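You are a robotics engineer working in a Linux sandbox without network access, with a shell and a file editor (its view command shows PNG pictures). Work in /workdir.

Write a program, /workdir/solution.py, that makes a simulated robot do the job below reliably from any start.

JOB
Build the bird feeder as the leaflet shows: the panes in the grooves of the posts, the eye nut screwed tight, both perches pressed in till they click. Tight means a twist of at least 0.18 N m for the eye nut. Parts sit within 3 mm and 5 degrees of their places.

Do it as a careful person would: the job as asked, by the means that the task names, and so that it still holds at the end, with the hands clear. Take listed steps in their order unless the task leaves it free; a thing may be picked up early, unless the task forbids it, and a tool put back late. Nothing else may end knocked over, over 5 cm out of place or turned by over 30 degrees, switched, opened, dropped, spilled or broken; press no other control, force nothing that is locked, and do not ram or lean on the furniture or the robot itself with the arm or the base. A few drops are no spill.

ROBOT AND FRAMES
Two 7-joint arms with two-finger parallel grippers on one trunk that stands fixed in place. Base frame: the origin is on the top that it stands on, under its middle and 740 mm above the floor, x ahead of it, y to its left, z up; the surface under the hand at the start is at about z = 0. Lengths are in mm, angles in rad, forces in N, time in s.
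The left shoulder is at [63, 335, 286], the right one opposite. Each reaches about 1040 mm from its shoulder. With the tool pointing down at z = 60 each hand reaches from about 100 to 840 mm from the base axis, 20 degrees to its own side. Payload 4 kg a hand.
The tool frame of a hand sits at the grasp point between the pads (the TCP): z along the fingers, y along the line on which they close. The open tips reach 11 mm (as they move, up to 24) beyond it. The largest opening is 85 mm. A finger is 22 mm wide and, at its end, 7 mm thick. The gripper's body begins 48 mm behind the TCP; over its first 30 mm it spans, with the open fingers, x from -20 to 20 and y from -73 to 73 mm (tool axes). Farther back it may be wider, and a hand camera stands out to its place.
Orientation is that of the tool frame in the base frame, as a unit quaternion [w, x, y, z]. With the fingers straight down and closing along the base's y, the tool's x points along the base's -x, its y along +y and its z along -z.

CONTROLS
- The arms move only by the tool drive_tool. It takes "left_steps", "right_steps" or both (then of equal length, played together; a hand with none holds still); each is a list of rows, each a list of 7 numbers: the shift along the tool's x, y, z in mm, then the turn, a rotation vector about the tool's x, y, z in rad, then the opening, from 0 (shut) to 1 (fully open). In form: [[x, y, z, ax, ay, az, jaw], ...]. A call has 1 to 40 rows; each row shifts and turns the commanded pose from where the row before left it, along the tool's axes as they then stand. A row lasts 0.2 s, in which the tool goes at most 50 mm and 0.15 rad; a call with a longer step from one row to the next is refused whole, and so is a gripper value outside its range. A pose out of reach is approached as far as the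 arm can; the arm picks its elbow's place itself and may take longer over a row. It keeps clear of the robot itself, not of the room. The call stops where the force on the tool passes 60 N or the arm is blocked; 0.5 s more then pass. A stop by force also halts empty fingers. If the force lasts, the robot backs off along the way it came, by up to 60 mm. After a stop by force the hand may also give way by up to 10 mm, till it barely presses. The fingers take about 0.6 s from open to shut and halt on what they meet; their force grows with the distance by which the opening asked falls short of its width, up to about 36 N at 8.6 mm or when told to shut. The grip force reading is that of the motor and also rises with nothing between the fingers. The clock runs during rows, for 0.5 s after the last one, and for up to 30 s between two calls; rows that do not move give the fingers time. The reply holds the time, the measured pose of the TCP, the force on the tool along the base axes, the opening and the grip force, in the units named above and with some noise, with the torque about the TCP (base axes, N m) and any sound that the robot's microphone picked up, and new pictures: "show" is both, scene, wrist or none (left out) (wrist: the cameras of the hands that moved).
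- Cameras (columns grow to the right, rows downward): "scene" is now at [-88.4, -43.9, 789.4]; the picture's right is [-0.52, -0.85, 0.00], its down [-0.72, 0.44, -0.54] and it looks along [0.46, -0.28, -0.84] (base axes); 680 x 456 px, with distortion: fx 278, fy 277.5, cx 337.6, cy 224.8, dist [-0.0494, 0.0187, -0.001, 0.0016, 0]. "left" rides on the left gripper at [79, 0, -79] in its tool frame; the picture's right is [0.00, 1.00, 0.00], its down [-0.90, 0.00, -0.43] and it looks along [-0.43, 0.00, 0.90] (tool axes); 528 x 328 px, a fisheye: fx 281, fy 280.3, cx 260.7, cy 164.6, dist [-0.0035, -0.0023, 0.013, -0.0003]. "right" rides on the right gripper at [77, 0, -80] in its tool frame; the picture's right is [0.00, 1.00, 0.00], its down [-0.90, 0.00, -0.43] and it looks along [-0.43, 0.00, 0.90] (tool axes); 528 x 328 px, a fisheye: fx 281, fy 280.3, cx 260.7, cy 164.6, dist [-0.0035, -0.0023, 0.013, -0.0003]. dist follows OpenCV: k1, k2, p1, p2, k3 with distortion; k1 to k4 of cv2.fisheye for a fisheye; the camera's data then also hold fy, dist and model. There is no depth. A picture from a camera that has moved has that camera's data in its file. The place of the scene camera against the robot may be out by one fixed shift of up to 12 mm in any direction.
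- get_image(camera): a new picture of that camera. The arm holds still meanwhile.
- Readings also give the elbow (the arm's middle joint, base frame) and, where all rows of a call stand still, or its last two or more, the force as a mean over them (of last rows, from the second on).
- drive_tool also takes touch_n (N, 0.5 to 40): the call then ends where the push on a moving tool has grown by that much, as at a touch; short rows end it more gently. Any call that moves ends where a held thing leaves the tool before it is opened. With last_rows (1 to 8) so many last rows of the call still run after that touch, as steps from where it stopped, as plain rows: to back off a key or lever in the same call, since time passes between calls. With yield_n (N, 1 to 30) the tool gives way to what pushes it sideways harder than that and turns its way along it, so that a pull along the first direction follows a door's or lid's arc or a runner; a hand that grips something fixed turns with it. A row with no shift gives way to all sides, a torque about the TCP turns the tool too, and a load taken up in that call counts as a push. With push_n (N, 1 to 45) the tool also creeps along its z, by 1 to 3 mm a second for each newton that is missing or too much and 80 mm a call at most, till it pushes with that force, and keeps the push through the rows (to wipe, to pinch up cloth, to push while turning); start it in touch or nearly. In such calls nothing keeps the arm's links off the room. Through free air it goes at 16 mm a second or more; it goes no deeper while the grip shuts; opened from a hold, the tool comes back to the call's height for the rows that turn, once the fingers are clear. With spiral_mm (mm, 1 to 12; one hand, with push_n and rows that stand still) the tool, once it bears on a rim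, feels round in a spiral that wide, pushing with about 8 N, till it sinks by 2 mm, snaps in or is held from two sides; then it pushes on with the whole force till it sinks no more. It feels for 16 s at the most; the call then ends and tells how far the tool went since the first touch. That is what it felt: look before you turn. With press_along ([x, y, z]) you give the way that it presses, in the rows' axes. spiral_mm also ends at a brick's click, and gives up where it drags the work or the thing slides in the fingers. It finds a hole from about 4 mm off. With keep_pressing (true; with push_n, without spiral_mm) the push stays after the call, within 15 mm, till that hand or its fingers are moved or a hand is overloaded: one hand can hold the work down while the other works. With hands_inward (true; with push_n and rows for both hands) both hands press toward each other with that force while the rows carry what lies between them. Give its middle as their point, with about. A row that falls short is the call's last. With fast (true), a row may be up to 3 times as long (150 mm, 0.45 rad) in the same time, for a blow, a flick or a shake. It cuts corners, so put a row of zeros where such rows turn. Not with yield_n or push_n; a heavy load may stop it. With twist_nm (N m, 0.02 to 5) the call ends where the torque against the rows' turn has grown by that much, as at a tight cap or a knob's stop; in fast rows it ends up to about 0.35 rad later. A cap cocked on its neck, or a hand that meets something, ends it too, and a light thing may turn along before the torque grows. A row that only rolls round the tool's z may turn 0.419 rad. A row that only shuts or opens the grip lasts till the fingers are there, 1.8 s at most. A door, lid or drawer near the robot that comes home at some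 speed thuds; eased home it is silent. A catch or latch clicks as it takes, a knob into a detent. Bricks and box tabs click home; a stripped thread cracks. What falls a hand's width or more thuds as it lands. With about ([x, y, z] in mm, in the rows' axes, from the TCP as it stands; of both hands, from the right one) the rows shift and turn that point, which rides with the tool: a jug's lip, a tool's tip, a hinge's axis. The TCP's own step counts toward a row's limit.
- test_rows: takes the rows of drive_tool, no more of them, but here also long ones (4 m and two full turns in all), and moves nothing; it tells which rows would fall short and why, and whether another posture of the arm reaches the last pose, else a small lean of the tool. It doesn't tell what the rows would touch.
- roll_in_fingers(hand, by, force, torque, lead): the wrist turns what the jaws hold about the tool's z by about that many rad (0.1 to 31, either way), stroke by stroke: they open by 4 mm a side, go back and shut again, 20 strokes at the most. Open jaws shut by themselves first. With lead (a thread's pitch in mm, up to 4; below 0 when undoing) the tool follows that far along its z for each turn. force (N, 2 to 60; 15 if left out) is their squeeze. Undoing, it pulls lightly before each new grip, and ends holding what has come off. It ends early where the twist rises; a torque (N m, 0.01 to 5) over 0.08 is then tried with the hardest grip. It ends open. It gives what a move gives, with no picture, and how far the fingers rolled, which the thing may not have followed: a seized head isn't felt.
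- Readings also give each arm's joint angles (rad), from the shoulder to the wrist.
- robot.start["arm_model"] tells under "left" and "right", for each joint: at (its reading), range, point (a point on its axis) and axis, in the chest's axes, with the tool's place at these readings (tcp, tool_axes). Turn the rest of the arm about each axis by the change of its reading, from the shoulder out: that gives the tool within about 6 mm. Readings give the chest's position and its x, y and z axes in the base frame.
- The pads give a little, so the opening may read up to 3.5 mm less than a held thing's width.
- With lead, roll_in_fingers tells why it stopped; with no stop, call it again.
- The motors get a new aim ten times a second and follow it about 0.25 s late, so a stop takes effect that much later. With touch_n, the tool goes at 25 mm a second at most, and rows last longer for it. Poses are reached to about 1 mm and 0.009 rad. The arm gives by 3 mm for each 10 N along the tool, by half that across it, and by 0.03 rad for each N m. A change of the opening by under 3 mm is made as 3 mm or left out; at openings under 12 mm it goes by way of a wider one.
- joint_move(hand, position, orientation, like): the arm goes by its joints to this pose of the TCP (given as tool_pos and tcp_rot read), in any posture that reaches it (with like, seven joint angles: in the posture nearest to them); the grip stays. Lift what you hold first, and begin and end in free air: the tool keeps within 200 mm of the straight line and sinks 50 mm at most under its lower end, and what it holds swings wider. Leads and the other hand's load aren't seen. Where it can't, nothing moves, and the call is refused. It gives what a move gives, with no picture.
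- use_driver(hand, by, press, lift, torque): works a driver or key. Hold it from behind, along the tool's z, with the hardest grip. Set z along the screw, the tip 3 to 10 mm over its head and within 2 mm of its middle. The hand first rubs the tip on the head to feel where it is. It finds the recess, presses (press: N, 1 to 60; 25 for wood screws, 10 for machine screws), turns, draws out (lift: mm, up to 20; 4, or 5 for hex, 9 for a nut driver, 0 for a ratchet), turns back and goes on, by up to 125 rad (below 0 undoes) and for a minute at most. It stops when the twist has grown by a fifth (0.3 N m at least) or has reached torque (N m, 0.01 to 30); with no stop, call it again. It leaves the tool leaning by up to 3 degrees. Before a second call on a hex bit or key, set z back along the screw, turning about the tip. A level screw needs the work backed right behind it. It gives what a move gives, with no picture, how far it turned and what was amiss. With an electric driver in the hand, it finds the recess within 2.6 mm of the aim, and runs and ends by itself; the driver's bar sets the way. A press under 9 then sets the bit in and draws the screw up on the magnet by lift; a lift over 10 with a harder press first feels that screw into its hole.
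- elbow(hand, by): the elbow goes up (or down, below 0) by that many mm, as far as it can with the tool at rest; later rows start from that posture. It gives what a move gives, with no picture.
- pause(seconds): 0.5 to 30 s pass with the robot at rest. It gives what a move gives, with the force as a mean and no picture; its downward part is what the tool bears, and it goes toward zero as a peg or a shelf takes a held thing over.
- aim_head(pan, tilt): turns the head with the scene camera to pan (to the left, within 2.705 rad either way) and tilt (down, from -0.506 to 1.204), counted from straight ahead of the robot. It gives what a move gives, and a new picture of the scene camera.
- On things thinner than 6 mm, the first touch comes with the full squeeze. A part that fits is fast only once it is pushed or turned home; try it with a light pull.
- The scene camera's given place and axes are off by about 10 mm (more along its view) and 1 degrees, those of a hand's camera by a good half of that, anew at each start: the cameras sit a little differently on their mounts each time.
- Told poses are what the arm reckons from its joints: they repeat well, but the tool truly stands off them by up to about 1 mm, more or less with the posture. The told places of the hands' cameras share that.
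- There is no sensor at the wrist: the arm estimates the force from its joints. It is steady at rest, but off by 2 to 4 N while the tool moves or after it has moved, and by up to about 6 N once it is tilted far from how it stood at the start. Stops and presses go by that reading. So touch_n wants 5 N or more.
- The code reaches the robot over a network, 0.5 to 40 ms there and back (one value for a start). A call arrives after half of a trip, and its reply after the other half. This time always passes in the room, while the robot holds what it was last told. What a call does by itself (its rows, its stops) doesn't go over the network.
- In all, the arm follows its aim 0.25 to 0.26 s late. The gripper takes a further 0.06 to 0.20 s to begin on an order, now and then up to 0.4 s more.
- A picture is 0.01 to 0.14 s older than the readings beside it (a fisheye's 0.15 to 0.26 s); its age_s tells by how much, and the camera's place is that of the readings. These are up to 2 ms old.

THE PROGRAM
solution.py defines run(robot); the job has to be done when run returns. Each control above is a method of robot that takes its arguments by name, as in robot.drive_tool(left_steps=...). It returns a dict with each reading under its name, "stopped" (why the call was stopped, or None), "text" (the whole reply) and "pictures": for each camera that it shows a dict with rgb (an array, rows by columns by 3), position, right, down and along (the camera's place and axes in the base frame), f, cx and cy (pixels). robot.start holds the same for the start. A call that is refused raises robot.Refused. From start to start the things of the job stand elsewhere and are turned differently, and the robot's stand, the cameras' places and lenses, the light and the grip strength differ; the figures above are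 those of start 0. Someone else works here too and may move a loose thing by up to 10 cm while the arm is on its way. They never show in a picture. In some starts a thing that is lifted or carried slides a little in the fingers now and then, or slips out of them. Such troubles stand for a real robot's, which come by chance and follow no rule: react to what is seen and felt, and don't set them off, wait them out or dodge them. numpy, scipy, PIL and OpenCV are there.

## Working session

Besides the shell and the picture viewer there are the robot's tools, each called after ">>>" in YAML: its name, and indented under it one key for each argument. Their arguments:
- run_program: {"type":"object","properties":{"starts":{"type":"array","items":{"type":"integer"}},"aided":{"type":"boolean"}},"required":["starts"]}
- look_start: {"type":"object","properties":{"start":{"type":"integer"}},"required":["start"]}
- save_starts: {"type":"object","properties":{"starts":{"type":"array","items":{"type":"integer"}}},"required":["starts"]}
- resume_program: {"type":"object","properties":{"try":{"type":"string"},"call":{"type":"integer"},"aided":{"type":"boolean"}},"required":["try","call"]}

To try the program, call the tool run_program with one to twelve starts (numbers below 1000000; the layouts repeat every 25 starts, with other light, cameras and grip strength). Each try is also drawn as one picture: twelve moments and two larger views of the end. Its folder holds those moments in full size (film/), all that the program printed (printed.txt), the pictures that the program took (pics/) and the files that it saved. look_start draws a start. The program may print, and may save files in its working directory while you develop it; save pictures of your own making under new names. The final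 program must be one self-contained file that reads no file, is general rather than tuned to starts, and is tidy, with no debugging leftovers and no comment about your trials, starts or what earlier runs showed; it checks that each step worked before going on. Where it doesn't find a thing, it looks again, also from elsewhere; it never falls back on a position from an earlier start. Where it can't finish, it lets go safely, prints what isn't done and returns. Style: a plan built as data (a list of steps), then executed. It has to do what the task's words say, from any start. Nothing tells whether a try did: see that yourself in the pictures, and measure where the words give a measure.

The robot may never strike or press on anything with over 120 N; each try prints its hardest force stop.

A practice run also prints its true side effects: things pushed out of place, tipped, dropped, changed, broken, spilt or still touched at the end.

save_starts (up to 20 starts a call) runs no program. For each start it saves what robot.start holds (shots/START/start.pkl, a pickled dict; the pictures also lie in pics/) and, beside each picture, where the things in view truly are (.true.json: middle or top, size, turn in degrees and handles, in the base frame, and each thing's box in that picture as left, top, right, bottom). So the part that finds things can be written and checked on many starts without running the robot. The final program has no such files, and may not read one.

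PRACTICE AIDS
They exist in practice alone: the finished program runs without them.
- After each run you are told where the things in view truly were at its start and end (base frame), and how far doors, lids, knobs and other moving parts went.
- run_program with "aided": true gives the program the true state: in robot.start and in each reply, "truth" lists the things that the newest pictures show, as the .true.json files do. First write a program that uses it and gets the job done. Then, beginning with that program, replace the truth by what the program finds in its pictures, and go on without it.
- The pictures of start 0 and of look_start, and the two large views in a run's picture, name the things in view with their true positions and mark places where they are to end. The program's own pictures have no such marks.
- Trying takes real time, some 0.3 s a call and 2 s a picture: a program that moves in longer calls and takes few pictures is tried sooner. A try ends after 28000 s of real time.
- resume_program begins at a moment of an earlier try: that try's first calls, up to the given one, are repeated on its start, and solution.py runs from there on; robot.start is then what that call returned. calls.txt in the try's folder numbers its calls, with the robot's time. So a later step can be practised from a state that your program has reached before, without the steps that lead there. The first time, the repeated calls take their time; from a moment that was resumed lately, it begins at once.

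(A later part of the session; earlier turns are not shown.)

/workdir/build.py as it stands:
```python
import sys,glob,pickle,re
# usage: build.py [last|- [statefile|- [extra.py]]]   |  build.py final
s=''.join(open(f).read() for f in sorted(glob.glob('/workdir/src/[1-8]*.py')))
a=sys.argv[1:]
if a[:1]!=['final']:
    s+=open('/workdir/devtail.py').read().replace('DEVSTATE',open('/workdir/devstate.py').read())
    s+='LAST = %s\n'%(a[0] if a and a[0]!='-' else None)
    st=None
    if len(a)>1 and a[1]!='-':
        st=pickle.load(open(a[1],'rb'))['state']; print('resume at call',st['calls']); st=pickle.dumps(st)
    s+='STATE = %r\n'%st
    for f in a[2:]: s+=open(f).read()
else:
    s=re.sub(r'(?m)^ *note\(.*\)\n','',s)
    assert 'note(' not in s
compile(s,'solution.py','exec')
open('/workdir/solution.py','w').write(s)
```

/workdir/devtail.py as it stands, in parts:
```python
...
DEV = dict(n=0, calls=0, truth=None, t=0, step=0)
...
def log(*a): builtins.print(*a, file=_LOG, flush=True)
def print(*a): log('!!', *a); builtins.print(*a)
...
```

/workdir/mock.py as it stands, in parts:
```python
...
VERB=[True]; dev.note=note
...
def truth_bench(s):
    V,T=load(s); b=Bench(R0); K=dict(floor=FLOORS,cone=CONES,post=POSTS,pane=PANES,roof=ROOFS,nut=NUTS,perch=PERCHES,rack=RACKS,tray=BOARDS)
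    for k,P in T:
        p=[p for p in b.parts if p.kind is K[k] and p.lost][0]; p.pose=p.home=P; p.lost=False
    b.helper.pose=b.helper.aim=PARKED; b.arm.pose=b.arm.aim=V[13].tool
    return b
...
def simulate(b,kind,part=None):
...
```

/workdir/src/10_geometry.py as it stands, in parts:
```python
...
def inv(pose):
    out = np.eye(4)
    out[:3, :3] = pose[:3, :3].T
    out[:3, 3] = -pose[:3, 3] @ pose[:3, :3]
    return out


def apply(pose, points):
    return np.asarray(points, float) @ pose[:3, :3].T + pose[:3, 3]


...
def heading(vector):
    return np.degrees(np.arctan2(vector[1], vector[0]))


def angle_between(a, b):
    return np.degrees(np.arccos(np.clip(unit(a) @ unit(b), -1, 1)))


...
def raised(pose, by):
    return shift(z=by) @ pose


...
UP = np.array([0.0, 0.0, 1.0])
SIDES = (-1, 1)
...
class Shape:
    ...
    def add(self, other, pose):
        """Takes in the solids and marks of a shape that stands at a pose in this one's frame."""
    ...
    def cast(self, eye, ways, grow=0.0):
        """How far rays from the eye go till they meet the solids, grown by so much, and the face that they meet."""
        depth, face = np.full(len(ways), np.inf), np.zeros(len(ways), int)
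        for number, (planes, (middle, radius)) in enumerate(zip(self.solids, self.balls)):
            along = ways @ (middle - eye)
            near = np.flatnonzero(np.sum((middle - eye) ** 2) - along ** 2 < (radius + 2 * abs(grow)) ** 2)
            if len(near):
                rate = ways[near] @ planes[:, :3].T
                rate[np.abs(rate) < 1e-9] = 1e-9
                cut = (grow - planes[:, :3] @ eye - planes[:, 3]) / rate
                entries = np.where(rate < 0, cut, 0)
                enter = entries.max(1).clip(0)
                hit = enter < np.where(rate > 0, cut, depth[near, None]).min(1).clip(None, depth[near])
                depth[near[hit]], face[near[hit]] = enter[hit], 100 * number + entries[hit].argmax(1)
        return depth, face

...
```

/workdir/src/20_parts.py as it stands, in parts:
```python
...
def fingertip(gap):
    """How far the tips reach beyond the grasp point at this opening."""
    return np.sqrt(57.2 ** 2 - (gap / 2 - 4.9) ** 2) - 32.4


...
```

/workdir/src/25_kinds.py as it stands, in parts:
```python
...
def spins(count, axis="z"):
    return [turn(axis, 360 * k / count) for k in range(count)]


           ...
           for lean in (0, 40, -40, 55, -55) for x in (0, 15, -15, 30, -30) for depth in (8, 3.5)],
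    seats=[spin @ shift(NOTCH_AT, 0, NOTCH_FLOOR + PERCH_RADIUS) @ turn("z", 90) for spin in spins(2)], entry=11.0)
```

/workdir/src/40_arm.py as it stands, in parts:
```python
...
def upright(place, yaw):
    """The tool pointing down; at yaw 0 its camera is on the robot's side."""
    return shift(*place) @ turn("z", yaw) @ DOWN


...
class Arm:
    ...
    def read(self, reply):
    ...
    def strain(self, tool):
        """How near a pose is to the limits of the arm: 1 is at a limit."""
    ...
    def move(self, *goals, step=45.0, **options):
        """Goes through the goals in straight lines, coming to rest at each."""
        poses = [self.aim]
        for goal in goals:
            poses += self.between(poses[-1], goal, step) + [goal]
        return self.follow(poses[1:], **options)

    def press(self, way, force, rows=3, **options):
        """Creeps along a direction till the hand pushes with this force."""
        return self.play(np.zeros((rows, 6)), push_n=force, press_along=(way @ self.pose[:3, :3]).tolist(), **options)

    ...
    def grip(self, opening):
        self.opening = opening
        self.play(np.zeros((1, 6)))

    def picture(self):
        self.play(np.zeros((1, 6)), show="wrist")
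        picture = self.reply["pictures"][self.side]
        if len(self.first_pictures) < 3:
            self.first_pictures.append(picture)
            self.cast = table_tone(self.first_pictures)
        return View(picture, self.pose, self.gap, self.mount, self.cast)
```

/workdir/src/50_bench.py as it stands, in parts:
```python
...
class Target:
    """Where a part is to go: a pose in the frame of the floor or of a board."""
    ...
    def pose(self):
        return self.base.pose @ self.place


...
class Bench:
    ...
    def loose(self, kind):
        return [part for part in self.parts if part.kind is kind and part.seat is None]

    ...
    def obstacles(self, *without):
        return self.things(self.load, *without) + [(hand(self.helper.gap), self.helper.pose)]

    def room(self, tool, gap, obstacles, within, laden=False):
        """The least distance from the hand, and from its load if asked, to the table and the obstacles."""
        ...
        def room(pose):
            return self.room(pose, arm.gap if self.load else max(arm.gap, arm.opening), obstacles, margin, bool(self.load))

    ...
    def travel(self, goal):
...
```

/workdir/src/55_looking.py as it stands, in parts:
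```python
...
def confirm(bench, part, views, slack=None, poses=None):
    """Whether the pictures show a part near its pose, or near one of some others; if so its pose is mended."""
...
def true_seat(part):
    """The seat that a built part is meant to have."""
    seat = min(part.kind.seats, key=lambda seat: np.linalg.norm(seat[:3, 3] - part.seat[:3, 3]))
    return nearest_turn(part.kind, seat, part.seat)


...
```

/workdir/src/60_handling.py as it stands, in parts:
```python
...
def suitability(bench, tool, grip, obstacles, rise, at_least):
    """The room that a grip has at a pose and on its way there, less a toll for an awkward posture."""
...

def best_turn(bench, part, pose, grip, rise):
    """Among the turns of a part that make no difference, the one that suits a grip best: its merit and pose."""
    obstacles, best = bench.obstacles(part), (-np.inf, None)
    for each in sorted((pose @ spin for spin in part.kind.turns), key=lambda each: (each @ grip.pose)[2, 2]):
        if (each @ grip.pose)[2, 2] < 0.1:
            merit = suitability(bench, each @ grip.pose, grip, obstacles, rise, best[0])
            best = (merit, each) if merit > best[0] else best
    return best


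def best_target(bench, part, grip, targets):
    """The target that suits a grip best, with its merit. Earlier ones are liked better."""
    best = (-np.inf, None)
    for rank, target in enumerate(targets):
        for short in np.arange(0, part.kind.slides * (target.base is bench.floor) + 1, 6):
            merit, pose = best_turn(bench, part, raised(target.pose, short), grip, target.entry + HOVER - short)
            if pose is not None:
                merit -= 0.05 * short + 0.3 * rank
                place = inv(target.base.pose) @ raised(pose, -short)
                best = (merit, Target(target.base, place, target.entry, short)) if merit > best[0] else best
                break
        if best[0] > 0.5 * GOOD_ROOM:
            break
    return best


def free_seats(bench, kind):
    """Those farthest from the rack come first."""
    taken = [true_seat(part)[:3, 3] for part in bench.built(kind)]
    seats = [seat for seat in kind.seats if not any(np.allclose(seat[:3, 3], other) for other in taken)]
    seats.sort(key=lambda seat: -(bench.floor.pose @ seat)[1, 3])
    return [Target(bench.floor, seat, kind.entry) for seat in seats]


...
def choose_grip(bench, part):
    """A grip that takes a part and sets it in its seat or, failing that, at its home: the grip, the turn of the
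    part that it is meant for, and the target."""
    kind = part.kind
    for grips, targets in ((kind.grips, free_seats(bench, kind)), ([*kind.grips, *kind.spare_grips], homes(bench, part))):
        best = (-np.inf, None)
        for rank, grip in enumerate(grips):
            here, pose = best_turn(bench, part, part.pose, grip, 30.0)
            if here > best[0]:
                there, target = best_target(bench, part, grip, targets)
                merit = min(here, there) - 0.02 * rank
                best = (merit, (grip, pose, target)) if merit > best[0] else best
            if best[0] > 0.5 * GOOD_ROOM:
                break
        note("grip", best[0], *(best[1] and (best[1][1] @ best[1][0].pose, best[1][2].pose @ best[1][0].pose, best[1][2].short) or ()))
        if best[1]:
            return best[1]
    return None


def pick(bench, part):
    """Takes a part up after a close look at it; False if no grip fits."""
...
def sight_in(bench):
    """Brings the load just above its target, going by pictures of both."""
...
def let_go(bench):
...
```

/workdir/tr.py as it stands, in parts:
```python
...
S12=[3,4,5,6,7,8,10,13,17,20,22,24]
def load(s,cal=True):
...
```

```bash
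cd /workdir; cat > m2.py <<'E'
from mock import *
VERB[0]=False
for s in [int(a) for a in sys.argv[1:]] or S12:
    b=truth_bench(s)
    for kind in [CONES]+[POSTS]*4+[PANES]*4+[ROOFS,NUTS]:
        p=b.loose(kind)[0]; p.seat=free_seats(b,kind)[0].place; b.put(b.floor,b.floor.pose)
    out=[]
    for k in range(2):
        part=min(b.loose(PERCHES),key=lambda p:np.linalg.norm(p.middle-b.floor.middle)); t=time.time(); c=choose_grip(b,part); t=time.time()-t
        if c is None: out.append('NONE'); continue
        g,P,tg=c; A=P@g.pose; B=tg.pose@g.pose; ob=b.obstacles(part)
        ra=min(b.room(A,x,ob,20) for x in (g.opening,g.width)); rb=min(b.room(raised(B,h),x,ob,20) for x in (g.opening,g.width) for h in (0,13,26))
        i=PERCHES.grips.index(g)
        out.append('g%d x%.0f %.0fs pick tilt %.0f room %.1f st %.2f | %s x=%.0f tilt %.0f room %.1f st %.2f'%(i,g.pose[0,3]+ (g.pose[0,2]*(-g.pose[2,3]/g.pose[2,2])),t,angle_between(A[:3,2],-UP),ra,b.arm.strain(A),'seat' if tg.base is b.floor else 'HOME',B[0,3],angle_between(B[:3,2],-UP),rb,b.arm.strain(B)))
        out[-1]+=' '+simulate(b,PERCHES,part).split('short 0')[1]
    print(s,'yaw %.0f'%heading(b.floor.pose[:3,0]),'\n   '.join(['']+out))
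E
timeout 570 python3 m2.py
```

```text
3 yaw 5 
   g1 x0 4s pick tilt 15 room 5.4 st 0.63 | HOME x=606 tilt 15 room 5.4 st 0.63  (120, 3) m14 0.4s (0, 1) m14 0.2s
   g1 x0 4s pick tilt 15 room 5.4 st 0.63 | HOME x=606 tilt 15 room 5.4 st 0.63  (0, 1) m14 0.1s (0, 1) m14 0.1s
4 yaw 15 
   g19 x-30 2s pick tilt 40 room 8.1 st 0.41 | seat x=402 tilt 48 room 6.0 st 0.65  (30, 3) m14 0.2s (120, 3) m14 0.9s
   g34 x-15 3s pick tilt 55 room 2.1 st 0.46 | seat x=600 tilt 55 room 1.5 st 0.60  (210, 3) m14 0.7s (30, 4) m14 0.9s
5 yaw 2 
   g11 x0 3s pick tilt 40 room 9.5 st 0.41 | seat x=413 tilt 48 room 1.7 st 0.25  (31, 2) m14 0.4s (299, 2) m14 0.9s
   g43 x15 3s pick tilt 56 room 5.3 st 0.68 | seat x=648 tilt 56 room 1.5 st 0.73  (150, 3) m14 0.3s (60, 4) m14 0.6s
6 yaw 7 
   g19 x-30 5s pick tilt 40 room 9.1 st 0.40 | seat x=405 tilt 48 room 3.7 st 0.87  (90, 3) m14 0.4s (90, 3) m14 0.9s
   g43 x15 3s pick tilt 55 room 6.9 st 0.75 | seat x=635 tilt 56 room 1.5 st 0.77  (180, 3) m14 0.7s (30, 4) m14 0.5s
7 yaw 5 
   g19 x-30 2s pick tilt 40 room 8.2 st 0.41 | seat x=426 tilt 48 room 6.0 st 0.28  (30, 3) m14 0.5s (299, 2) m14 0.9s
   g34 x-15 3s pick tilt 55 room 2.1 st 0.49 | seat x=660 tilt 55 room 1.5 st 0.66  (120, 3) m14 0.3s (0, 3) m14 0.7s
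8 yaw -4 
   g35 x-15 6s pick tilt 55 room 4.6 st 0.24 | seat x=401 tilt 56 room 2.3 st 0.01  (60, 3) m14 0.2s (171, 3) m14 0.6s
   g18 x-30 3s pick tilt 40 room 4.3 st 0.45 | seat x=625 tilt 48 room 3.4 st 0.85  (50, 2) m14 0.3s (120, 2) m14 0.2s
10 yaw 14 
   g27 x30 4s pick tilt 40 room 8.6 st 0.68 | seat x=430 tilt 57 room 6.5 st 0.72  (30, 2) m14 0.4s None m6 2.7s
   g34 x-15 3s pick tilt 55 room 2.1 st 0.49 | seat x=652 tilt 55 room 1.5 st 0.75  None m6 0.9s (0, 4) m14 0.3s
13 yaw -15 
   g18 x-30 2s pick tilt 40 room 5.0 st 0.39 | seat x=425 tilt 48 room 3.4 st 0.10  (25, 2) m14 0.4s (210, 2) m14 0.4s
   g19 x-30 1s pick tilt 40 room 8.2 st 0.55 | seat x=629 tilt 48 room 6.0 st 0.70  (120, 3) m14 0.2s (60, 3) m14 0.4s
17 yaw 10 
   g19 x-30 2s pick tilt 40 room 8.8 st 0.39 | seat x=419 tilt 48 room 6.0 st 0.68  (120, 3) m14 0.3s (120, 3) m14 0.8s
   g35 x-15 3s pick tilt 56 room 2.7 st 0.53 | seat x=642 tilt 55 room 1.5 st 0.67  (150, 4) m14 1.2s (60, 3) m14 0.5s
20 yaw 10 
   g34 x-15 5s pick tilt 55 room 1.8 st 0.27 | seat x=608 tilt 55 room 1.5 st 0.56  (60, 3) m14 0.4s (90, 3) m14 0.9s
   g34 x-15 3s pick tilt 55 room 2.1 st 0.48 | seat x=395 tilt 55 room 1.5 st 0.08  (52, 2) m14 0.3s (90, 3) m14 0.6s
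22 yaw -6 
   g18 x-30 2s pick tilt 40 room 4.2 st 0.41 | seat x=413 tilt 48 room 3.4 st 0.11  (90, 3) m14 0.4s (270, 2) m14 0.6s
   g19 x-30 3s pick tilt 40 room 8.8 st 0.59 | seat x=639 tilt 48 room 6.0 st 0.83  (120, 3) m14 0.2s (30, 3) m14 0.3s
24 yaw -20 
   g3 x15 0s pick tilt 15 room 5.4 st 0.61 | seat x=418 tilt 30 room 6.6 st 0.81  (90, 3) m14 0.3s None m6 1.5s
   g19 x-30 1s pick tilt 40 room 9.1 st 0.51 | seat x=619 tilt 48 room 6.0 st 0.59  None m6 1.2s (60, 3) m14 0.4s
```

```bash
cd /workdir; cat > x2.py <<'E'

def perch_lay(bench):
    arm = bench.arm
    part = min(bench.loose(PERCHES), key=lambda p: np.linalg.norm(p.middle - bench.floor.middle))
    log('pick', pick(bench, part)); log('sight', sight_in(bench))
    goal = bench.target.pose @ inv(bench.in_hand)
    arm.move(raised(goal, 16), step=10.0)
    st = arm.move(raised(goal, -4), step=1.0, touch_n=6)
    log('touch', st, arm.pose[:3, 3] - goal[:3, 3], arm.force)
    return part, goal
def exp1(bench):
    arm = bench.arm
    part, goal = perch_lay(bench)
    for f in (8, 15, 25, 35, 45):
        arm.press(-UP, f); log('press', f, arm.pose[:3, 3] - goal[:3, 3], arm.force, arm.gap, arm.reply['text'][-300:].replace('\n', ' | ') if f == 8 else '')
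    arm.press(-UP, 2); log('eased', arm.pose[:3, 3] - goal[:3, 3], arm.force)
    let_go(bench); v = arm.picture(); log([t for t in DEV['truth'] if 'perch' in t['name']]); confirm(bench, part, [v], (2, 4, 2)); bench.unchecked = None
def exp2(bench):
    arm = bench.arm
    part, goal = perch_lay(bench)
    let_go(bench); v = arm.picture(); log([t for t in DEV['truth'] if 'perch' in t['name']]); confirm(bench, part, [v], (2, 4, 2)); bench.unchecked = None
    arm.grip(0)
    for side in SIDES:
        spot = apply(bench.floor.pose @ true_seat(part), (side * 70, 0, 0)) + (0, 0, 5 + fingertip(0))
        tool = min((upright(spot, heading(bench.floor.pose[:3, 0]) + y) for y in (0, 90, 180, 270)), key=arm.strain)
        bench.travel(raised(tool, 25))
        st = arm.move(raised(tool, -4), step=1.5, touch_n=6); log('touch', st, arm.pose[:3, 3] - tool[:3, 3], arm.force)
        for f in (8, 15, 25, 35, 45):
            arm.press(-UP, f); log('press', f, arm.pose[:3, 3] - tool[:3, 3], arm.force)
        arm.press(-UP, 4); log('eased', arm.pose[:3, 3] - tool[:3, 3], arm.force)
        arm.move(raised(tool, 45)); v = arm.picture(); log([t for t in DEV['truth'] if 'perch' in t['name']]); confirm(bench, part, [v], (2, 4, 2))
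PLAN = PLAN[:3] + [('exp1', exp1), ('exp2', exp2)]
ATTEMPTS = 3
E
python3 build.py - - x2.py
```

```text
(no output)
```

>>> run_program:
  starts: [0]
  aided: true

```text
start 0: the program ran to its end; ended at 188 s after 97 calls; force stops 0; side effects: none; picture: runs/013_start0/film.png
truly, at the start (base frame, mm): bird feeder floor middle [519.0, -181.0, 101.0], turned 84.0 degrees; seed cone middle [637.0, -11.0, 28.0], turned 89.0 degrees; grooved post middle [640.0, -581.0, 76.0], turned 95.0 degrees; feeder pane middle [423.0, -441.0, 58.0], turned 95.0 degrees; grooved post middle [633.0, -516.0, 76.0], turned 95.0 degrees; feeder pane middle [434.0, -565.0, 58.0], turned 95.0 degrees; grooved post middle [627.0, -451.0, 76.0], turned -175.0 degrees; feeder pane middle [522.0, -432.0, 58.0], turned 95.0 degrees; grooved post middle [621.0, -387.0, 76.0], turned 5.0 degrees; feeder pane middle [534.0, -555.0, 58.0], turned 95.0 degrees; feeder roof middle [474.0, 121.0, 42.0], turned 89.0 degrees; eye nut middle [502.0, -20.0, 27.0], turned 89.0 degrees; round perch middle [605.0, 124.0, 21.0], turned 89.0 degrees; round perch middle [655.0, 123.0, 21.0], turned 89.0 degrees; cream parts board middle [533.0, 80.0, 11.0], turned 89.0 degrees; cream parts board middle [526.0, -494.0, 13.0], turned 95.0 degrees
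truly, at the end (base frame, mm): bird feeder floor middle [523.0, -181.0, 101.0], turned 84.0 degrees; seed cone middle [637.0, -11.0, 28.0], turned 89.0 degrees; grooved post middle [640.0, -581.0, 76.0], turned 95.0 degrees; feeder pane middle [423.0, -441.0, 58.0], turned 95.0 degrees; grooved post middle [633.0, -516.0, 76.0], turned 95.0 degrees; feeder pane middle [434.0, -565.0, 58.0], turned 95.0 degrees; grooved post middle [627.0, -451.0, 76.0], turned -175.0 degrees; feeder pane middle [522.0, -432.0, 58.0], turned 95.0 degrees; grooved post middle [621.0, -387.0, 76.0], turned 5.0 degrees; feeder pane middle [534.0, -555.0, 58.0], turned 95.0 degrees; feeder roof middle [474.0, 121.0, 42.0], turned 89.0 degrees; eye nut middle [502.0, -20.0, 27.0], turned 89.0 degrees; round perch middle [630.0, -192.0, 27.0], turned -96.0 degrees; round perch middle [415.0, -167.0, 27.0], turned -96.0 degrees; leaflet middle [250.0, -220.0, 133.0], turned 90.0 degrees; cream parts board middle [526.0, -494.0, 13.0], turned 95.0 degrees
END after call 97 cpu 18
```

```bash
cd /workdir; cut -c1-330 runs/013_start0/log.txt
```

```text
STEP 0 move the left hand aside after call 0 t 0 cpu 0
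STEP 1 find the floor after call 1 t 5.7 cpu 0
   mount [ 0.06  0.24 -8.54] [ 0.14  0.17 -0.28] 0.99
STEP 2 find the other parts after call 17 t 36.0 cpu 3
   seen board with the rack v[8, 9, 10] 0.80 moved [-0.37  5.94  0.09] [-0.   0.1  5.3] -> [ 524.63 -494.06    0.09] [-0.   0.1  5.3]
   seen post v[8, 9, 10] 0.86 moved [113.08 -81.33  10.63] [ 0.2  0.3 95.3] -> [ 638.08 -581.33   10.63] [ 0.3  0.  95.3]
   seen post v[8, 9, 10] 0.92 moved [107.58 -16.79  10.2 ] [-0.   0.1 95.4] -> [ 632.58 -516.79   10.2 ] [ 0.   0.1 95.4]
   seen post v[8, 9, 10] 0.89 moved [101.36  47.82   9.89] [  -0.1   -0.3 -174.9] -> [ 626.36 -452.18    9.89] [   0.2   -0.1 -174.9]
   seen post v[8, 9, 10] 0.84 moved [ 95.51 113.18   9.85] [ 0.1 -0.   5.5] -> [ 620.51 -386.82    9.85] [ 0.1 -0.   5.5]
   seen pane v[8, 9, 10] 0.86 moved [-93.96 -65.28   7.59] [ -2.2   1.7 -84.7] -> [ 431.04 -565.28    7.59] [ 2.5  0.2 95.3]
   seen pane v[8, 9, 10] 0.66 moved [-105.76   58.77    7.78] [ -1.8   2.  -84.8] -> [ 419.24 -441.23    7.78] [ 2.4 -0.3 95.1]
   seen pane v[8, 9, 10] 0.66 moved [  5.16 -55.64   7.89] [ -2.1   2.2 -84.6] -> [ 530.16 -555.64    7.89] [ 2.8 -0.2 95.3]
   seen pane v[8, 9, 10] 0.65 moved [-6.72 67.23  7.34] [ -2.6   1.9 -85. ] -> [ 518.28 -432.77    7.34] [ 2.9  0.3 95. ]
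   seen roof v[11, 12, 13] 0.80 moved [-61.09  59.93   8.17] [-0.1  0.  -0.9] -> [473.91 119.93   8.17] [ -0.   -0.1 -90.9]
   seen seed cone v[11, 12, 13] 0.90 moved [102.06 -72.77   7.77] [ 0.   0.2 -0.8] -> [637.06 -12.77   7.77] [  -0.2   -0.1 -120.8]
   seen eye nut v[11, 12, 13] 0.83 moved [-33.28 -80.75   8.59] [-0.1 -0.  86.5] -> [501.72 -20.75   8.59] [-0.1  0.1 86.5]
   seen plain board v[11, 12, 13] 1.00 moved [-1.72 18.81  0.25] [ 0.   0.  -0.9] -> [533.28  78.81   0.25] [ 0.   0.  -0.9]
   seen perch v[11, 12, 13] 0.82 moved [70.09 63.23 19.77] [-0.3  0.3 88.9] -> [605.09 123.23  19.77] [  0.   -0.3 -91.1]
   seen perch v[11, 12, 13] 0.75 moved [119.99  62.36  19.91] [-0.1  0.1 89.1] -> [654.99 122.36  19.91] [  0.   -0.1 -90.9]
STEP 3 exp1 after call 30 t 67.1 cpu 15
   grip 3.01 [599.58 123.46  40.34] [165.    0.3  88.9] [ 631.17 -193.     47.41] [164.9  -0.1 -95.8] 0.0
   seen perch v[14] 0.99 moved [-0.18  0.17  0.06] [0.  0.1 0.1] -> [605.24 123.41  19.87] [ 15.   -0.2 -91. ]
   gripped 9.9 [-0.39 -0.21  0.3 ]
pick True
   seen floor v[15] 0.91 moved [ 0.28 -0.12  0.5 ] [ 0.  0. -0.] -> [ 518.42 -181.8     0.5 ] [-0.   0.1 -5.8]
   held perch v[15] 0.00 moved [-0.  0. -0.] [-0. -0.  0.] -> [ 625.59 -192.16   51.93] [15.1 -0.  84.4] 0.0 0.0
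   seen floor v[16] 0.92 moved [-0.15 -0.08  0.1 ] [0. 0. 0.] -> [ 518.27 -181.87    0.6 ] [-0.   0.1 -5.7]
   held perch v[16] 0.00 moved [0. 0. 0.] [-0. -0.  0.] -> [ 625.69 -192.26   52.83] [15.1 -0.  84.4] 0.0 0.0
   seen floor v[17] 0.93 moved [ 0.   -0.02 -0.01] [ 0.  0. -0.] -> [ 518.26 -181.89    0.59] [-0.   0.1 -5.8]
   held perch v[17] 0.00 moved [0. 0. 0.] [-0. -0.  0.] -> [ 625.69 -192.26   52.83] [15.1 -0.  84.4] 0.0 0.0
   seen floor v[18] 0.93 moved [0.01 0.04 0.  ] [-0.  0.  0.] -> [ 518.28 -181.85    0.59] [-0.   0.1 -5.7]
   held perch v[18] 0.00 moved [0. 0. 0.] [-0. -0.  0.] -> [ 625.69 -192.26   52.83] [15.1 -0.  84.4] 0.0 0.0
sight False
touch None [-0.12 -0.19 -1.72] [ 0.5 -0.9  6.7]
press 8 [-0.02 -0.19 -1.72] [ 0.  -1.1  8.3] 9.9 t angles: [0.262, 1.112, 0.195, 0.885, -0.248, 1.421, -1.758] | right_elbow: [426.0, -236.9, 470.9] | right joints allow a turn about the tool's z of: [1.396, -5.236] | chest position: [-0.2, -0.0, 285.7] | chest axes: [[1.0, 0.0, 0.0001], [0.0, 1.0, 0.0], [-0.0001, 0.0, 1.0]] | h
press 15 [-0.02 -0.19 -1.72] [-2.3 -1.7 14.6] 9.9 
      [49 t110] heard: snap
press 25 [-0.22  0.01 -3.22] [-7.4 -2.3 23.4] 9.6 
press 35 [ -0.12   1.81 -14.72] [-8.1 -0.5 22.9] 9.6 
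press 45 [  1.88   2.01 -22.72] [-12.   -0.2  36.1] 9.1 
eased [  1.68   1.11 -22.22] [0.7 1.7 3.3]
[{'name': 'round perch', 'centre': [632.0, -193.0, 27.0], 'size': [164.0, 10.0, 10.0], 'yaw': -96.0, 'tilt': 10, 'foot_top_z': [21.0, 33.0]}, {'name': 'round perch', 'centre': [655.0, 123.0, 21.0], 'size': [164.0, 10.0, 10.0], 'yaw': 89.0, 'tilt': 9, 'foot_top_z': [15.0, 27.0]}]
   seen perch v[19] 0.90 moved [-0.55 -5.34  3.32] [-0.  -2.4 -0.4] -> [ 631.72 -193.82   29.17] [15.1 -2.2 83.2]
STEP 4 exp2 after call 55 t 116.4 cpu 16
   grip 4.85 [654.44  88.45  42.53] [-180.    39.9  -90.9] [ 408.51 -136.68   49.61] [160.9  38.4  72.1] 0.0
   seen perch v[20] 0.86 moved [2.37 0.39 0.28] [ 0. -0. -0.] -> [654.65 124.73  20.19] [-0.   0.  89.1]
   gripped 9.9 [0.83 0.58 0.18]
pick True
   seen floor v[21] 0.84 moved [5.39 1.65 0.13] [ 0.1 -0.  -0.4] -> [ 523.8  -180.75    0.71] [ 0.   0.1 -6.1]
   held perch v[21] 0.00 moved [ 0.  0. -0.] [-0.  0. -0.] -> [ 410.42 -171.2    52.49] [ 14.8   0.2 -96. ] 0.0 0.0
   seen floor v[22] 0.82 moved [ 0.25  0.05 -0.03] [ 0. -0. -0.] -> [ 524.06 -180.73    0.68] [ 0.1  0.1 -6.2]
   held perch v[22] 0.00 moved [ 0.  0. -0.] [-0.  0. -0.] -> [ 416.62 -169.4    53.49] [ 14.8   0.2 -96. ] 0.0 0.0
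   seen floor v[23] 0.81 moved [-0.1   0.14  0.01] [ 0.  0. -0.] -> [ 523.97 -180.58    0.69] [ 0.1  0.1 -6.2]
   held perch v[23] 0.00 moved [-0.  0. -0.] [-0.  0. -0.] -> [ 416.62 -169.4    53.39] [ 14.8   0.2 -96. ] 0.0 0.0
   seen floor v[24] 0.81 moved [-0.09  0.19  0.09] [ 0.   0.  -0.1] -> [ 523.9  -180.38    0.78] [ 0.1  0.1 -6.2]
   held perch v[24] 0.00 moved [-0.  0. -0.] [-0.  0. -0.] -> [ 416.62 -169.4    53.39] [ 14.8   0.2 -96. ] 0.0 0.0
sight False
touch None [-0.9   0.2  -1.97] [ 0.9 -1.5  3. ]
[{'name': 'round perch', 'centre': [630.0, -192.0, 27.0], 'size': [164.0, 10.0, 10.0], 'yaw': -96.0, 'tilt': 10, 'foot_top_z': [21.0, 33.0]}, {'name': 'round perch', 'centre': [415.0, -167.0, 27.0], 'size': [164.0, 10.0, 10.0], 'yaw': -96.0, 'tilt': 27, 'foot_top_z': [20.0, 34.0]}]
   seen perch v[25] 0.99 moved [-0.95 -1.42  0.75] [ 0.  -0.6  0.3] -> [ 415.13 -167.61   28.36] [ 14.9  -0.5 -96.1]
touch stopped in row 21 (right hand): the force on the tool changed by as much as was asked; the commanded pose now lies on the row's line, as far along as the tool got [-0.58  0.34 -0.92] [ 1.3 -1.5  1.9]
press 8 [-0.48  0.44 -1.02] [-0.3 -2.5  8.6]
press 15 [-0.48  0.54 -1.12] [-1.8 -3.5 15.1]
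press 25 [-0.48  0.54 -1.12] [-4.4 -5.2 25.9]
press 35 [-0.48  0.54 -1.12] [-7.  -6.9 36.6]
press 45 [-0.48  0.54 -1.12] [-9.  -8.1 45.1]
eased [-0.38  0.44 -0.92] [ 1.1 -1.6  2.7]
[{'name': 'round perch', 'centre': [630.0, -192.0, 27.0], 'size': [164.0, 10.0, 10.0], 'yaw': -96.0, 'tilt': 10, 'foot_top_z': [21.0, 33.0]}, {'name': 'round perch', 'centre': [415.0, -167.0, 27.0], 'size': [164.0, 10.0, 10.0], 'yaw': -96.0, 'tilt': 27, 'foot_top_z': [20.0, 34.0]}]
   seen perch v[26] 0.98 moved [ 0.13  0.09 -0.55] [ 0.   1.4 -0.6] -> [ 415.35 -167.77   27.85] [ 14.9   1.  -96.4]
touch stopped in row 21 (right hand): the force on the tool changed by as much as was asked; the commanded pose now lies on the row's line, as far along as the tool got [-0.49  0.01 -0.65] [ 1.2 -3.   3.4]
press 8 [-0.29  0.11 -0.75] [ 0.9 -3.2  6.5]
press 15 [-0.39  0.11 -0.75] [-1.3 -3.8 16. ]
press 25 [-0.39  0.11 -0.85] [-3.4 -4.5 25.8]
press 35 [-0.39  0.11 -0.85] [-5.4 -5.2 35.3]
press 45 [-0.39  0.11 -0.85] [-7.4 -5.8 44.9]
eased [-0.39  0.11 -0.65] [ 1.3 -3.   3.4]
[{'name': 'round perch', 'centre': [630.0, -192.0, 27.0], 'size': [164.0, 10.0, 10.0], 'yaw': -96.0, 'tilt': 10, 'foot_top_z': [21.0, 33.0]}, {'name': 'round perch', 'centre': [415.0, -167.0, 27.0], 'size': [164.0, 10.0, 10.0], 'yaw': -96.0, 'tilt': 27, 'foot_top_z': [20.0, 34.0]}]
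   seen perch v[27] 0.97 moved [-1.1  -0.83 -0.49] [ 0.  -1.9  1.5] -> [ 414.8  -166.59   27.19] [ 14.9  -1.2 -95.4]
!! END after call 97 cpu 18
```

```bash
cd /workdir
python3 - <<'E'
import glob,json,pickle
seen=set()
for f in sorted(glob.glob('/workdir/shots/*/pics/*.true.json')):
    d=json.load(open(f)); d=d if isinstance(d,list) else d.get('things',d)
    for t in d:
        if 'leaf' in t['name']:
            k=str({a:b for a,b in t.items() if a!='box'})
            if k not in seen: seen.add(k); print(f.split('/')[3],k)
for f in sorted(glob.glob('/workdir/runs/01[23]*/v0*.pkl')):
    d=pickle.load(open(f,'rb'))
    for t in d['truth'] or []:
        if 'leaf' in t['name']:
            k=str({a:b for a,b in t.items() if a!='box'})
            if k not in seen: seen.add(k); print(f.split('/')[3],k)
E
python3 - <<'E'
import pickle
d=pickle.load(open('/workdir/shots/0/start.pkl','rb')); print(d.keys())
E
grep -n "allow a turn" -r runs/013_start0/*.txt | head -2; ls shots
```

```text
1 {'name': 'leaflet', 'centre': [255.0, -225.0, 133.0], 'size': [420.0, 193.0, 265.0], 'yaw': 89.0, 'tilt': 0, 'foot_top_z': [0.0, 265.0]}
10 {'name': 'leaflet', 'centre': [250.0, -220.0, 133.0], 'size': [420.0, 193.0, 265.0], 'yaw': 90.0, 'tilt': 0, 'foot_top_z': [0.0, 265.0]}
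15 {'name': 'leaflet', 'centre': [254.0, -215.0, 133.0], 'size': [420.0, 193.0, 265.0], 'yaw': 88.0, 'tilt': 0, 'foot_top_z': [0.0, 265.0]}
18 {'name': 'leaflet', 'centre': [250.0, -214.0, 133.0], 'size': [420.0, 193.0, 265.0], 'yaw': 90.0, 'tilt': 0, 'foot_top_z': [0.0, 265.0]}
2 {'name': 'leaflet', 'centre': [244.0, -234.0, 133.0], 'size': [420.0, 193.0, 265.0], 'yaw': 90.0, 'tilt': 0, 'foot_top_z': [0.0, 265.0]}
20 {'name': 'leaflet', 'centre': [242.0, -227.0, 133.0], 'size': [420.0, 193.0, 265.0], 'yaw': 88.0, 'tilt': 0, 'foot_top_z': [0.0, 265.0]}
21 {'name': 'leaflet', 'centre': [244.0, -253.0, 133.0], 'size': [420.0, 193.0, 265.0], 'yaw': 86.0, 'tilt': 0, 'foot_top_z': [0.0, 265.0]}
3 {'name': 'leaflet', 'centre': [248.0, -297.0, 133.0], 'size': [420.0, 193.0, 265.0], 'yaw': 89.0, 'tilt': 0, 'foot_top_z': [0.0, 265.0]}
6 {'name': 'leaflet', 'centre': [249.0, -236.0, 133.0], 'size': [420.0, 193.0, 265.0], 'yaw': 90.0, 'tilt': 0, 'foot_top_z': [0.0, 265.0]}
012_start13 {'name': 'leaflet', 'centre': [251.0, -259.0, 133.0], 'size': [420.0, 193.0, 265.0], 'yaw': 86.0, 'tilt': 0, 'foot_top_z': [0.0, 265.0]}
012_start17 {'name': 'leaflet', 'centre': [244.0, -229.0, 133.0], 'size': [420.0, 193.0, 265.0], 'yaw': 92.0, 'tilt': 0, 'foot_top_z': [0.0, 265.0]}
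012_start22 {'name': 'leaflet', 'centre': [245.0, -260.0, 133.0], 'size': [420.0, 193.0, 265.0], 'yaw': 89.0, 'tilt': 0, 'foot_top_z': [0.0, 265.0]}
012_start24 {'name': 'leaflet', 'centre': [250.0, -220.0, 133.0], 'size': [420.0, 193.0, 265.0], 'yaw': 93.0, 'tilt': 0, 'foot_top_z': [0.0, 265.0]}
012_start4 {'name': 'leaflet', 'centre': [245.0, -246.0, 133.0], 'size': [420.0, 193.0, 265.0], 'yaw': 91.0, 'tilt': 0, 'foot_top_z': [0.0, 265.0]}
012_start5 {'name': 'leaflet', 'centre': [245.0, -226.0, 133.0], 'size': [420.0, 193.0, 265.0], 'yaw': 91.0, 'tilt': 0, 'foot_top_z': [0.0, 265.0]}
012_start7 {'name': 'leaflet', 'centre': [248.0, -219.0, 133.0], 'size': [420.0, 193.0, 265.0], 'yaw': 91.0, 'tilt': 0, 'foot_top_z': [0.0, 265.0]}
012_start8 {'name': 'leaflet', 'centre': [245.0, -221.0, 133.0], 'size': [420.0, 193.0, 265.0], 'yaw': 89.0, 'tilt': 0, 'foot_top_z': [0.0, 265.0]}
dict_keys(['stopped', 'text', 't', 'left_tool_pos', 'left_tcp_rot', 'left_wrist_force', 'left_moment', 'left_finger_gap', 'left_grip_force', 'left_joint angles', 'left_elbow', 'right_tool_pos', 'right_tcp_rot', 'right_wrist_force', 'right_moment', 'right_finger_gap', 'right_grip_force', 'right_joint angles', 'right_elbow', 'chest position', 'chest axes', 'head pan, tilt', 'pictures', 'arm_model'])
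runs/013_start0/log.txt:35:press 8 [-0.02 -0.19 -1.72] [ 0.  -1.1  8.3] 9.9 t angles: [0.262, 1.112, 0.195, 0.885, -0.248, 1.421, -1.758] | right_elbow: [426.0, -236.9, 470.9] | right joints allow a turn about the tool's z of: [1.396, -5.236] | chest position: [-0.2, -0.0, 285.7] | chest axes: [[1.0, 0.0, 0.0001], [0.0, 1.0, 0.0], [-0.0001, 0.0, 1.0]] | head pan, tilt: [-0.55, 1.004]
0
1
10
11
12
13
14
15
16
17
18
19
2
20
21
22
23
24
3
4
5
6
7
8
9
```

View /workdir/runs/013_start0/film.png

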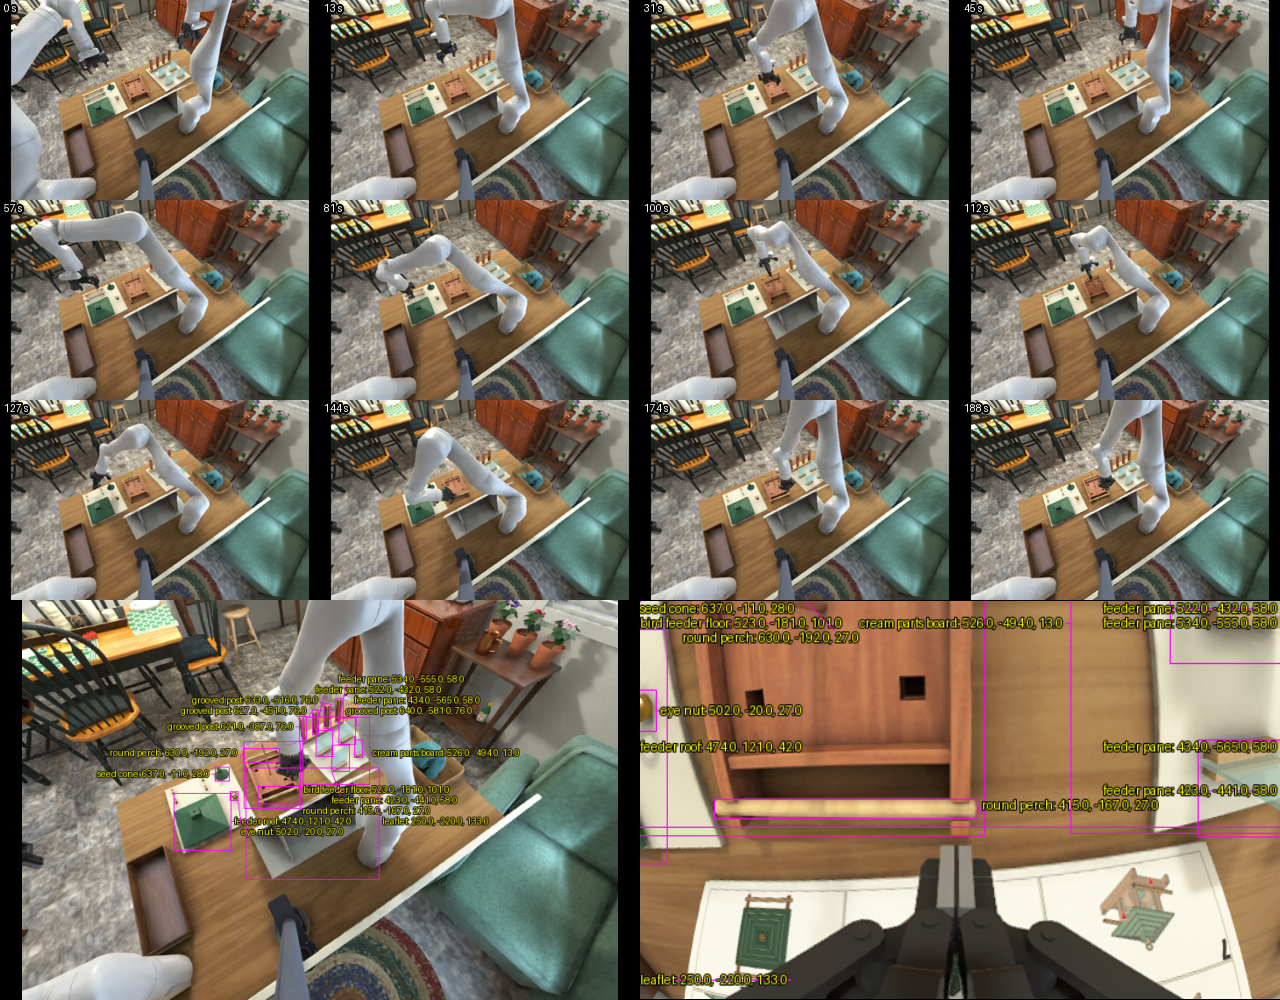

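```bash
cd /workdir; python3 - <<'E'
p='src/10_geometry.py'; s=open(p).read()
s=s.replace('''                enter = entries.max(1).clip(0)
                hit = enter < np.where(rate > 0, cut, depth[near, None]).min(1).clip(None, depth[near])
''','''                enter = entries.max(1)
                hit = (0 < enter) & (enter < np.where(rate > 0, cut, np.inf).min(1).clip(None, depth[near]))
''')
open(p,'w').write(s)
p='src/60_handling.py'; s=open(p).read()
a=s.index("def best_turn("); b=s.index("def free_seats(")
s=s[:a]+'''def best_turn(bench, part, pose, grip, rise, at_least):
    """Among the turns of a part that make no difference, the one that suits a grip best: its merit and pose."""
    obstacles, best = bench.obstacles(part), (at_least, None)
    for each in sorted((pose @ spin for spin in part.kind.turns), key=lambda each: (each @ grip.pose)[2, 2]):
        if (each @ grip.pose)[2, 2] < 0.1:
            merit = suitability(bench, each @ grip.pose, grip, obstacles, rise, best[0])
            best = (merit, each) if merit > best[0] else best
    return best


def best_target(bench, part, grip, targets, at_least=-np.inf):
    """The target that suits a grip best, with its merit. Earlier ones are liked better."""
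    best = (at_least, None)
    for rank, target in enumerate(targets):
        for short in np.arange(0, part.kind.slides * (target.base is bench.floor) + 1, 6):
            toll, rise = 0.05 * short + 0.3 * rank, target.entry + HOVER - short
            if GOOD_ROOM - toll > best[0] < 0.5 * GOOD_ROOM:
                merit, pose = best_turn(bench, part, raised(target.pose, short), grip, rise, best[0] + toll)
                if pose is not None:
                    place = inv(target.base.pose) @ raised(pose, -short)
                    best = (merit - toll, Target(target.base, place, target.entry, short))
    return best


'''+s[b:]
a=s.index("        for rank, grip in enumerate(grips):"); b=s.index("            if best[0] > 0.5 * GOOD_ROOM:")
s=s[:a]+'''        for grip in grips:
            here, pose = best_turn(bench, part, part.pose, grip, 30.0, best[0] + 0.1)
            if pose is not None:
                there, target = best_target(bench, part, grip, targets, best[0] + 0.1)
                best = (min(here, there), (grip, pose, target)) if target else best
'''+s[b:]
open(p,'w').write(s)
p='src/25_kinds.py'; s=open(p).read()
s=s.replace('''for spin in spins(2)], entry=11.0)''','''for spin in spins(2)],
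    entry=11.0, slides=6.0)''')
open(p,'w').write(s)
E
sed -i 's/A=P@g.pose; B=tg.pose@g.pose;/A=P@g.pose; B=raised(tg.pose,tg.short)@g.pose;/; s/for h in (0,13,26))/for h in (0,10,20))/; s/split(.short 0.)/split("short")/' m2.py
(timeout 570 python3 m2.py 3 4 5 6 7 8 > /tmp/a.txt & timeout 570 python3 m2.py 10 13 17 20 22 24 > /tmp/b.txt; wait; cat /tmp/a.txt /tmp/b.txt)
```

```text
3 yaw 5 
   g1 x0 6s pick tilt 15 room 5.4 st 0.63 | HOME x=606 tilt 15 room 5.4 st 0.63  0 (120, 3) m14 0.4s (0, 1) m14 0.1s
   g1 x0 6s pick tilt 15 room 5.4 st 0.63 | HOME x=606 tilt 15 room 5.4 st 0.63  0 (0, 1) m14 0.1s (0, 1) m14 0.1s
4 yaw 15 
   g19 x-30 4s pick tilt 40 room 8.1 st 0.41 | seat x=402 tilt 48 room 6.5 st 0.65  0 (30, 3) m14 0.2s (120, 3) m14 0.8s
   g39 x-30 4s pick tilt 55 room 6.6 st 0.43 | seat x=594 tilt 55 room 5.9 st 0.64  6 (210, 3) m14 1.0s (60, 4) m14 2.8s
5 yaw 2 
   g11 x0 6s pick tilt 40 room 9.5 st 0.41 | seat x=413 tilt 48 room 1.4 st 0.25  0 (31, 2) m14 0.5s (299, 2) m14 1.2s
   g47 x30 4s pick tilt 56 room 5.3 st 0.67 | seat x=643 tilt 55 room 6.1 st 0.81  6 (120, 3) m14 0.4s (60, 4) m14 1.0s
6 yaw 7 
   g47 x30 7s pick tilt 56 room 5.3 st 0.67 | seat x=631 tilt 55 room 6.1 st 0.81  6 (-13, 2) m14 0.4s (60, 4) m14 1.2s
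   g35 x-15 3s pick tilt 55 room 6.6 st 0.48 | seat x=405 tilt 55 room 4.5 st 0.12  6 (0, 3) m14 0.4s (120, 3) m14 0.8s
7 yaw 5 
   g18 x-30 3s pick tilt 40 room 4.9 st 0.41 | seat x=428 tilt 48 room 4.4 st 0.29  0 (60, 3) m14 0.4s (300, 2) m14 0.7s
   g47 x30 4s pick tilt 56 room 5.3 st 0.68 | seat x=662 tilt 55 room 6.1 st 0.78  6 (150, 2) m14 0.2s (30, 4) m14 1.0s
8 yaw -4 
   g35 x-15 6s pick tilt 55 room 4.6 st 0.24 | seat x=406 tilt 55 room 4.5 st 0.15  6 (60, 3) m14 0.2s (90, 3) m14 0.6s
   g47 x30 4s pick tilt 56 room 5.3 st 0.64 | seat x=620 tilt 56 room 5.1 st 0.71  6 (0, 1) m14 0.1s (2, 2) m14 0.5s
10 yaw 14 
   g26 x30 4s pick tilt 40 room 4.5 st 0.68 | seat x=432 tilt 57 room 5.8 st 0.73  6 (60, 3) m14 0.4s None m6 2.4s
   g47 x30 4s pick tilt 56 room 5.3 st 0.68 | seat x=657 tilt 55 room 6.1 st 0.78  6 None m6 1.7s (30, 4) m14 0.8s
13 yaw -15 
   g6 x30 2s pick tilt 0 room 5.0 st 0.79 | seat x=421 tilt 30 room 6.2 st 0.87  0 (90, 3) m14 0.3s None m6 0.8s
   g19 x-30 2s pick tilt 40 room 8.2 st 0.55 | seat x=629 tilt 48 room 6.5 st 0.70  0 None m6 1.1s (60, 3) m14 0.6s
17 yaw 10 
   g19 x-30 3s pick tilt 40 room 8.8 st 0.39 | seat x=419 tilt 48 room 6.5 st 0.68  0 (120, 3) m14 0.3s (120, 3) m14 0.8s
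   g47 x30 6s pick tilt 56 room 5.3 st 0.65 | seat x=644 tilt 55 room 6.1 st 0.79  6 (180, 3) m14 0.6s (3, 2) m14 0.7s
20 yaw 10 
   g39 x-30 5s pick tilt 55 room 6.6 st 0.25 | seat x=604 tilt 55 room 5.9 st 0.60  6 (60, 3) m14 0.4s (90, 4) m14 1.6s
   g35 x-15 3s pick tilt 55 room 6.6 st 0.46 | seat x=394 tilt 55 room 4.5 st 0.09  6 (0, 1) m14 0.2s (120, 3) m14 1.0s
22 yaw -6 
   g18 x-30 3s pick tilt 40 room 4.2 st 0.41 | seat x=413 tilt 48 room 4.4 st 0.11  0 (90, 3) m14 0.4s (270, 2) m14 0.6s
   g35 x-15 3s pick tilt 55 room 6.6 st 0.54 | seat x=628 tilt 55 room 4.5 st 0.30  6 (120, 4) m14 0.4s (90, 4) m14 0.7s
24 yaw -20 
   g1 x0 1s pick tilt 15 room 5.4 st 0.66 | seat x=413 tilt 30 room 6.6 st 0.89  0 (90, 3) m14 0.3s (210, 2) m14 0.5s
   g18 x-30 2s pick tilt 40 room 3.9 st 0.52 | seat x=619 tilt 48 room 4.4 st 0.58  0 (150, 3) m14 0.3s (60, 3) m14 0.3s
```

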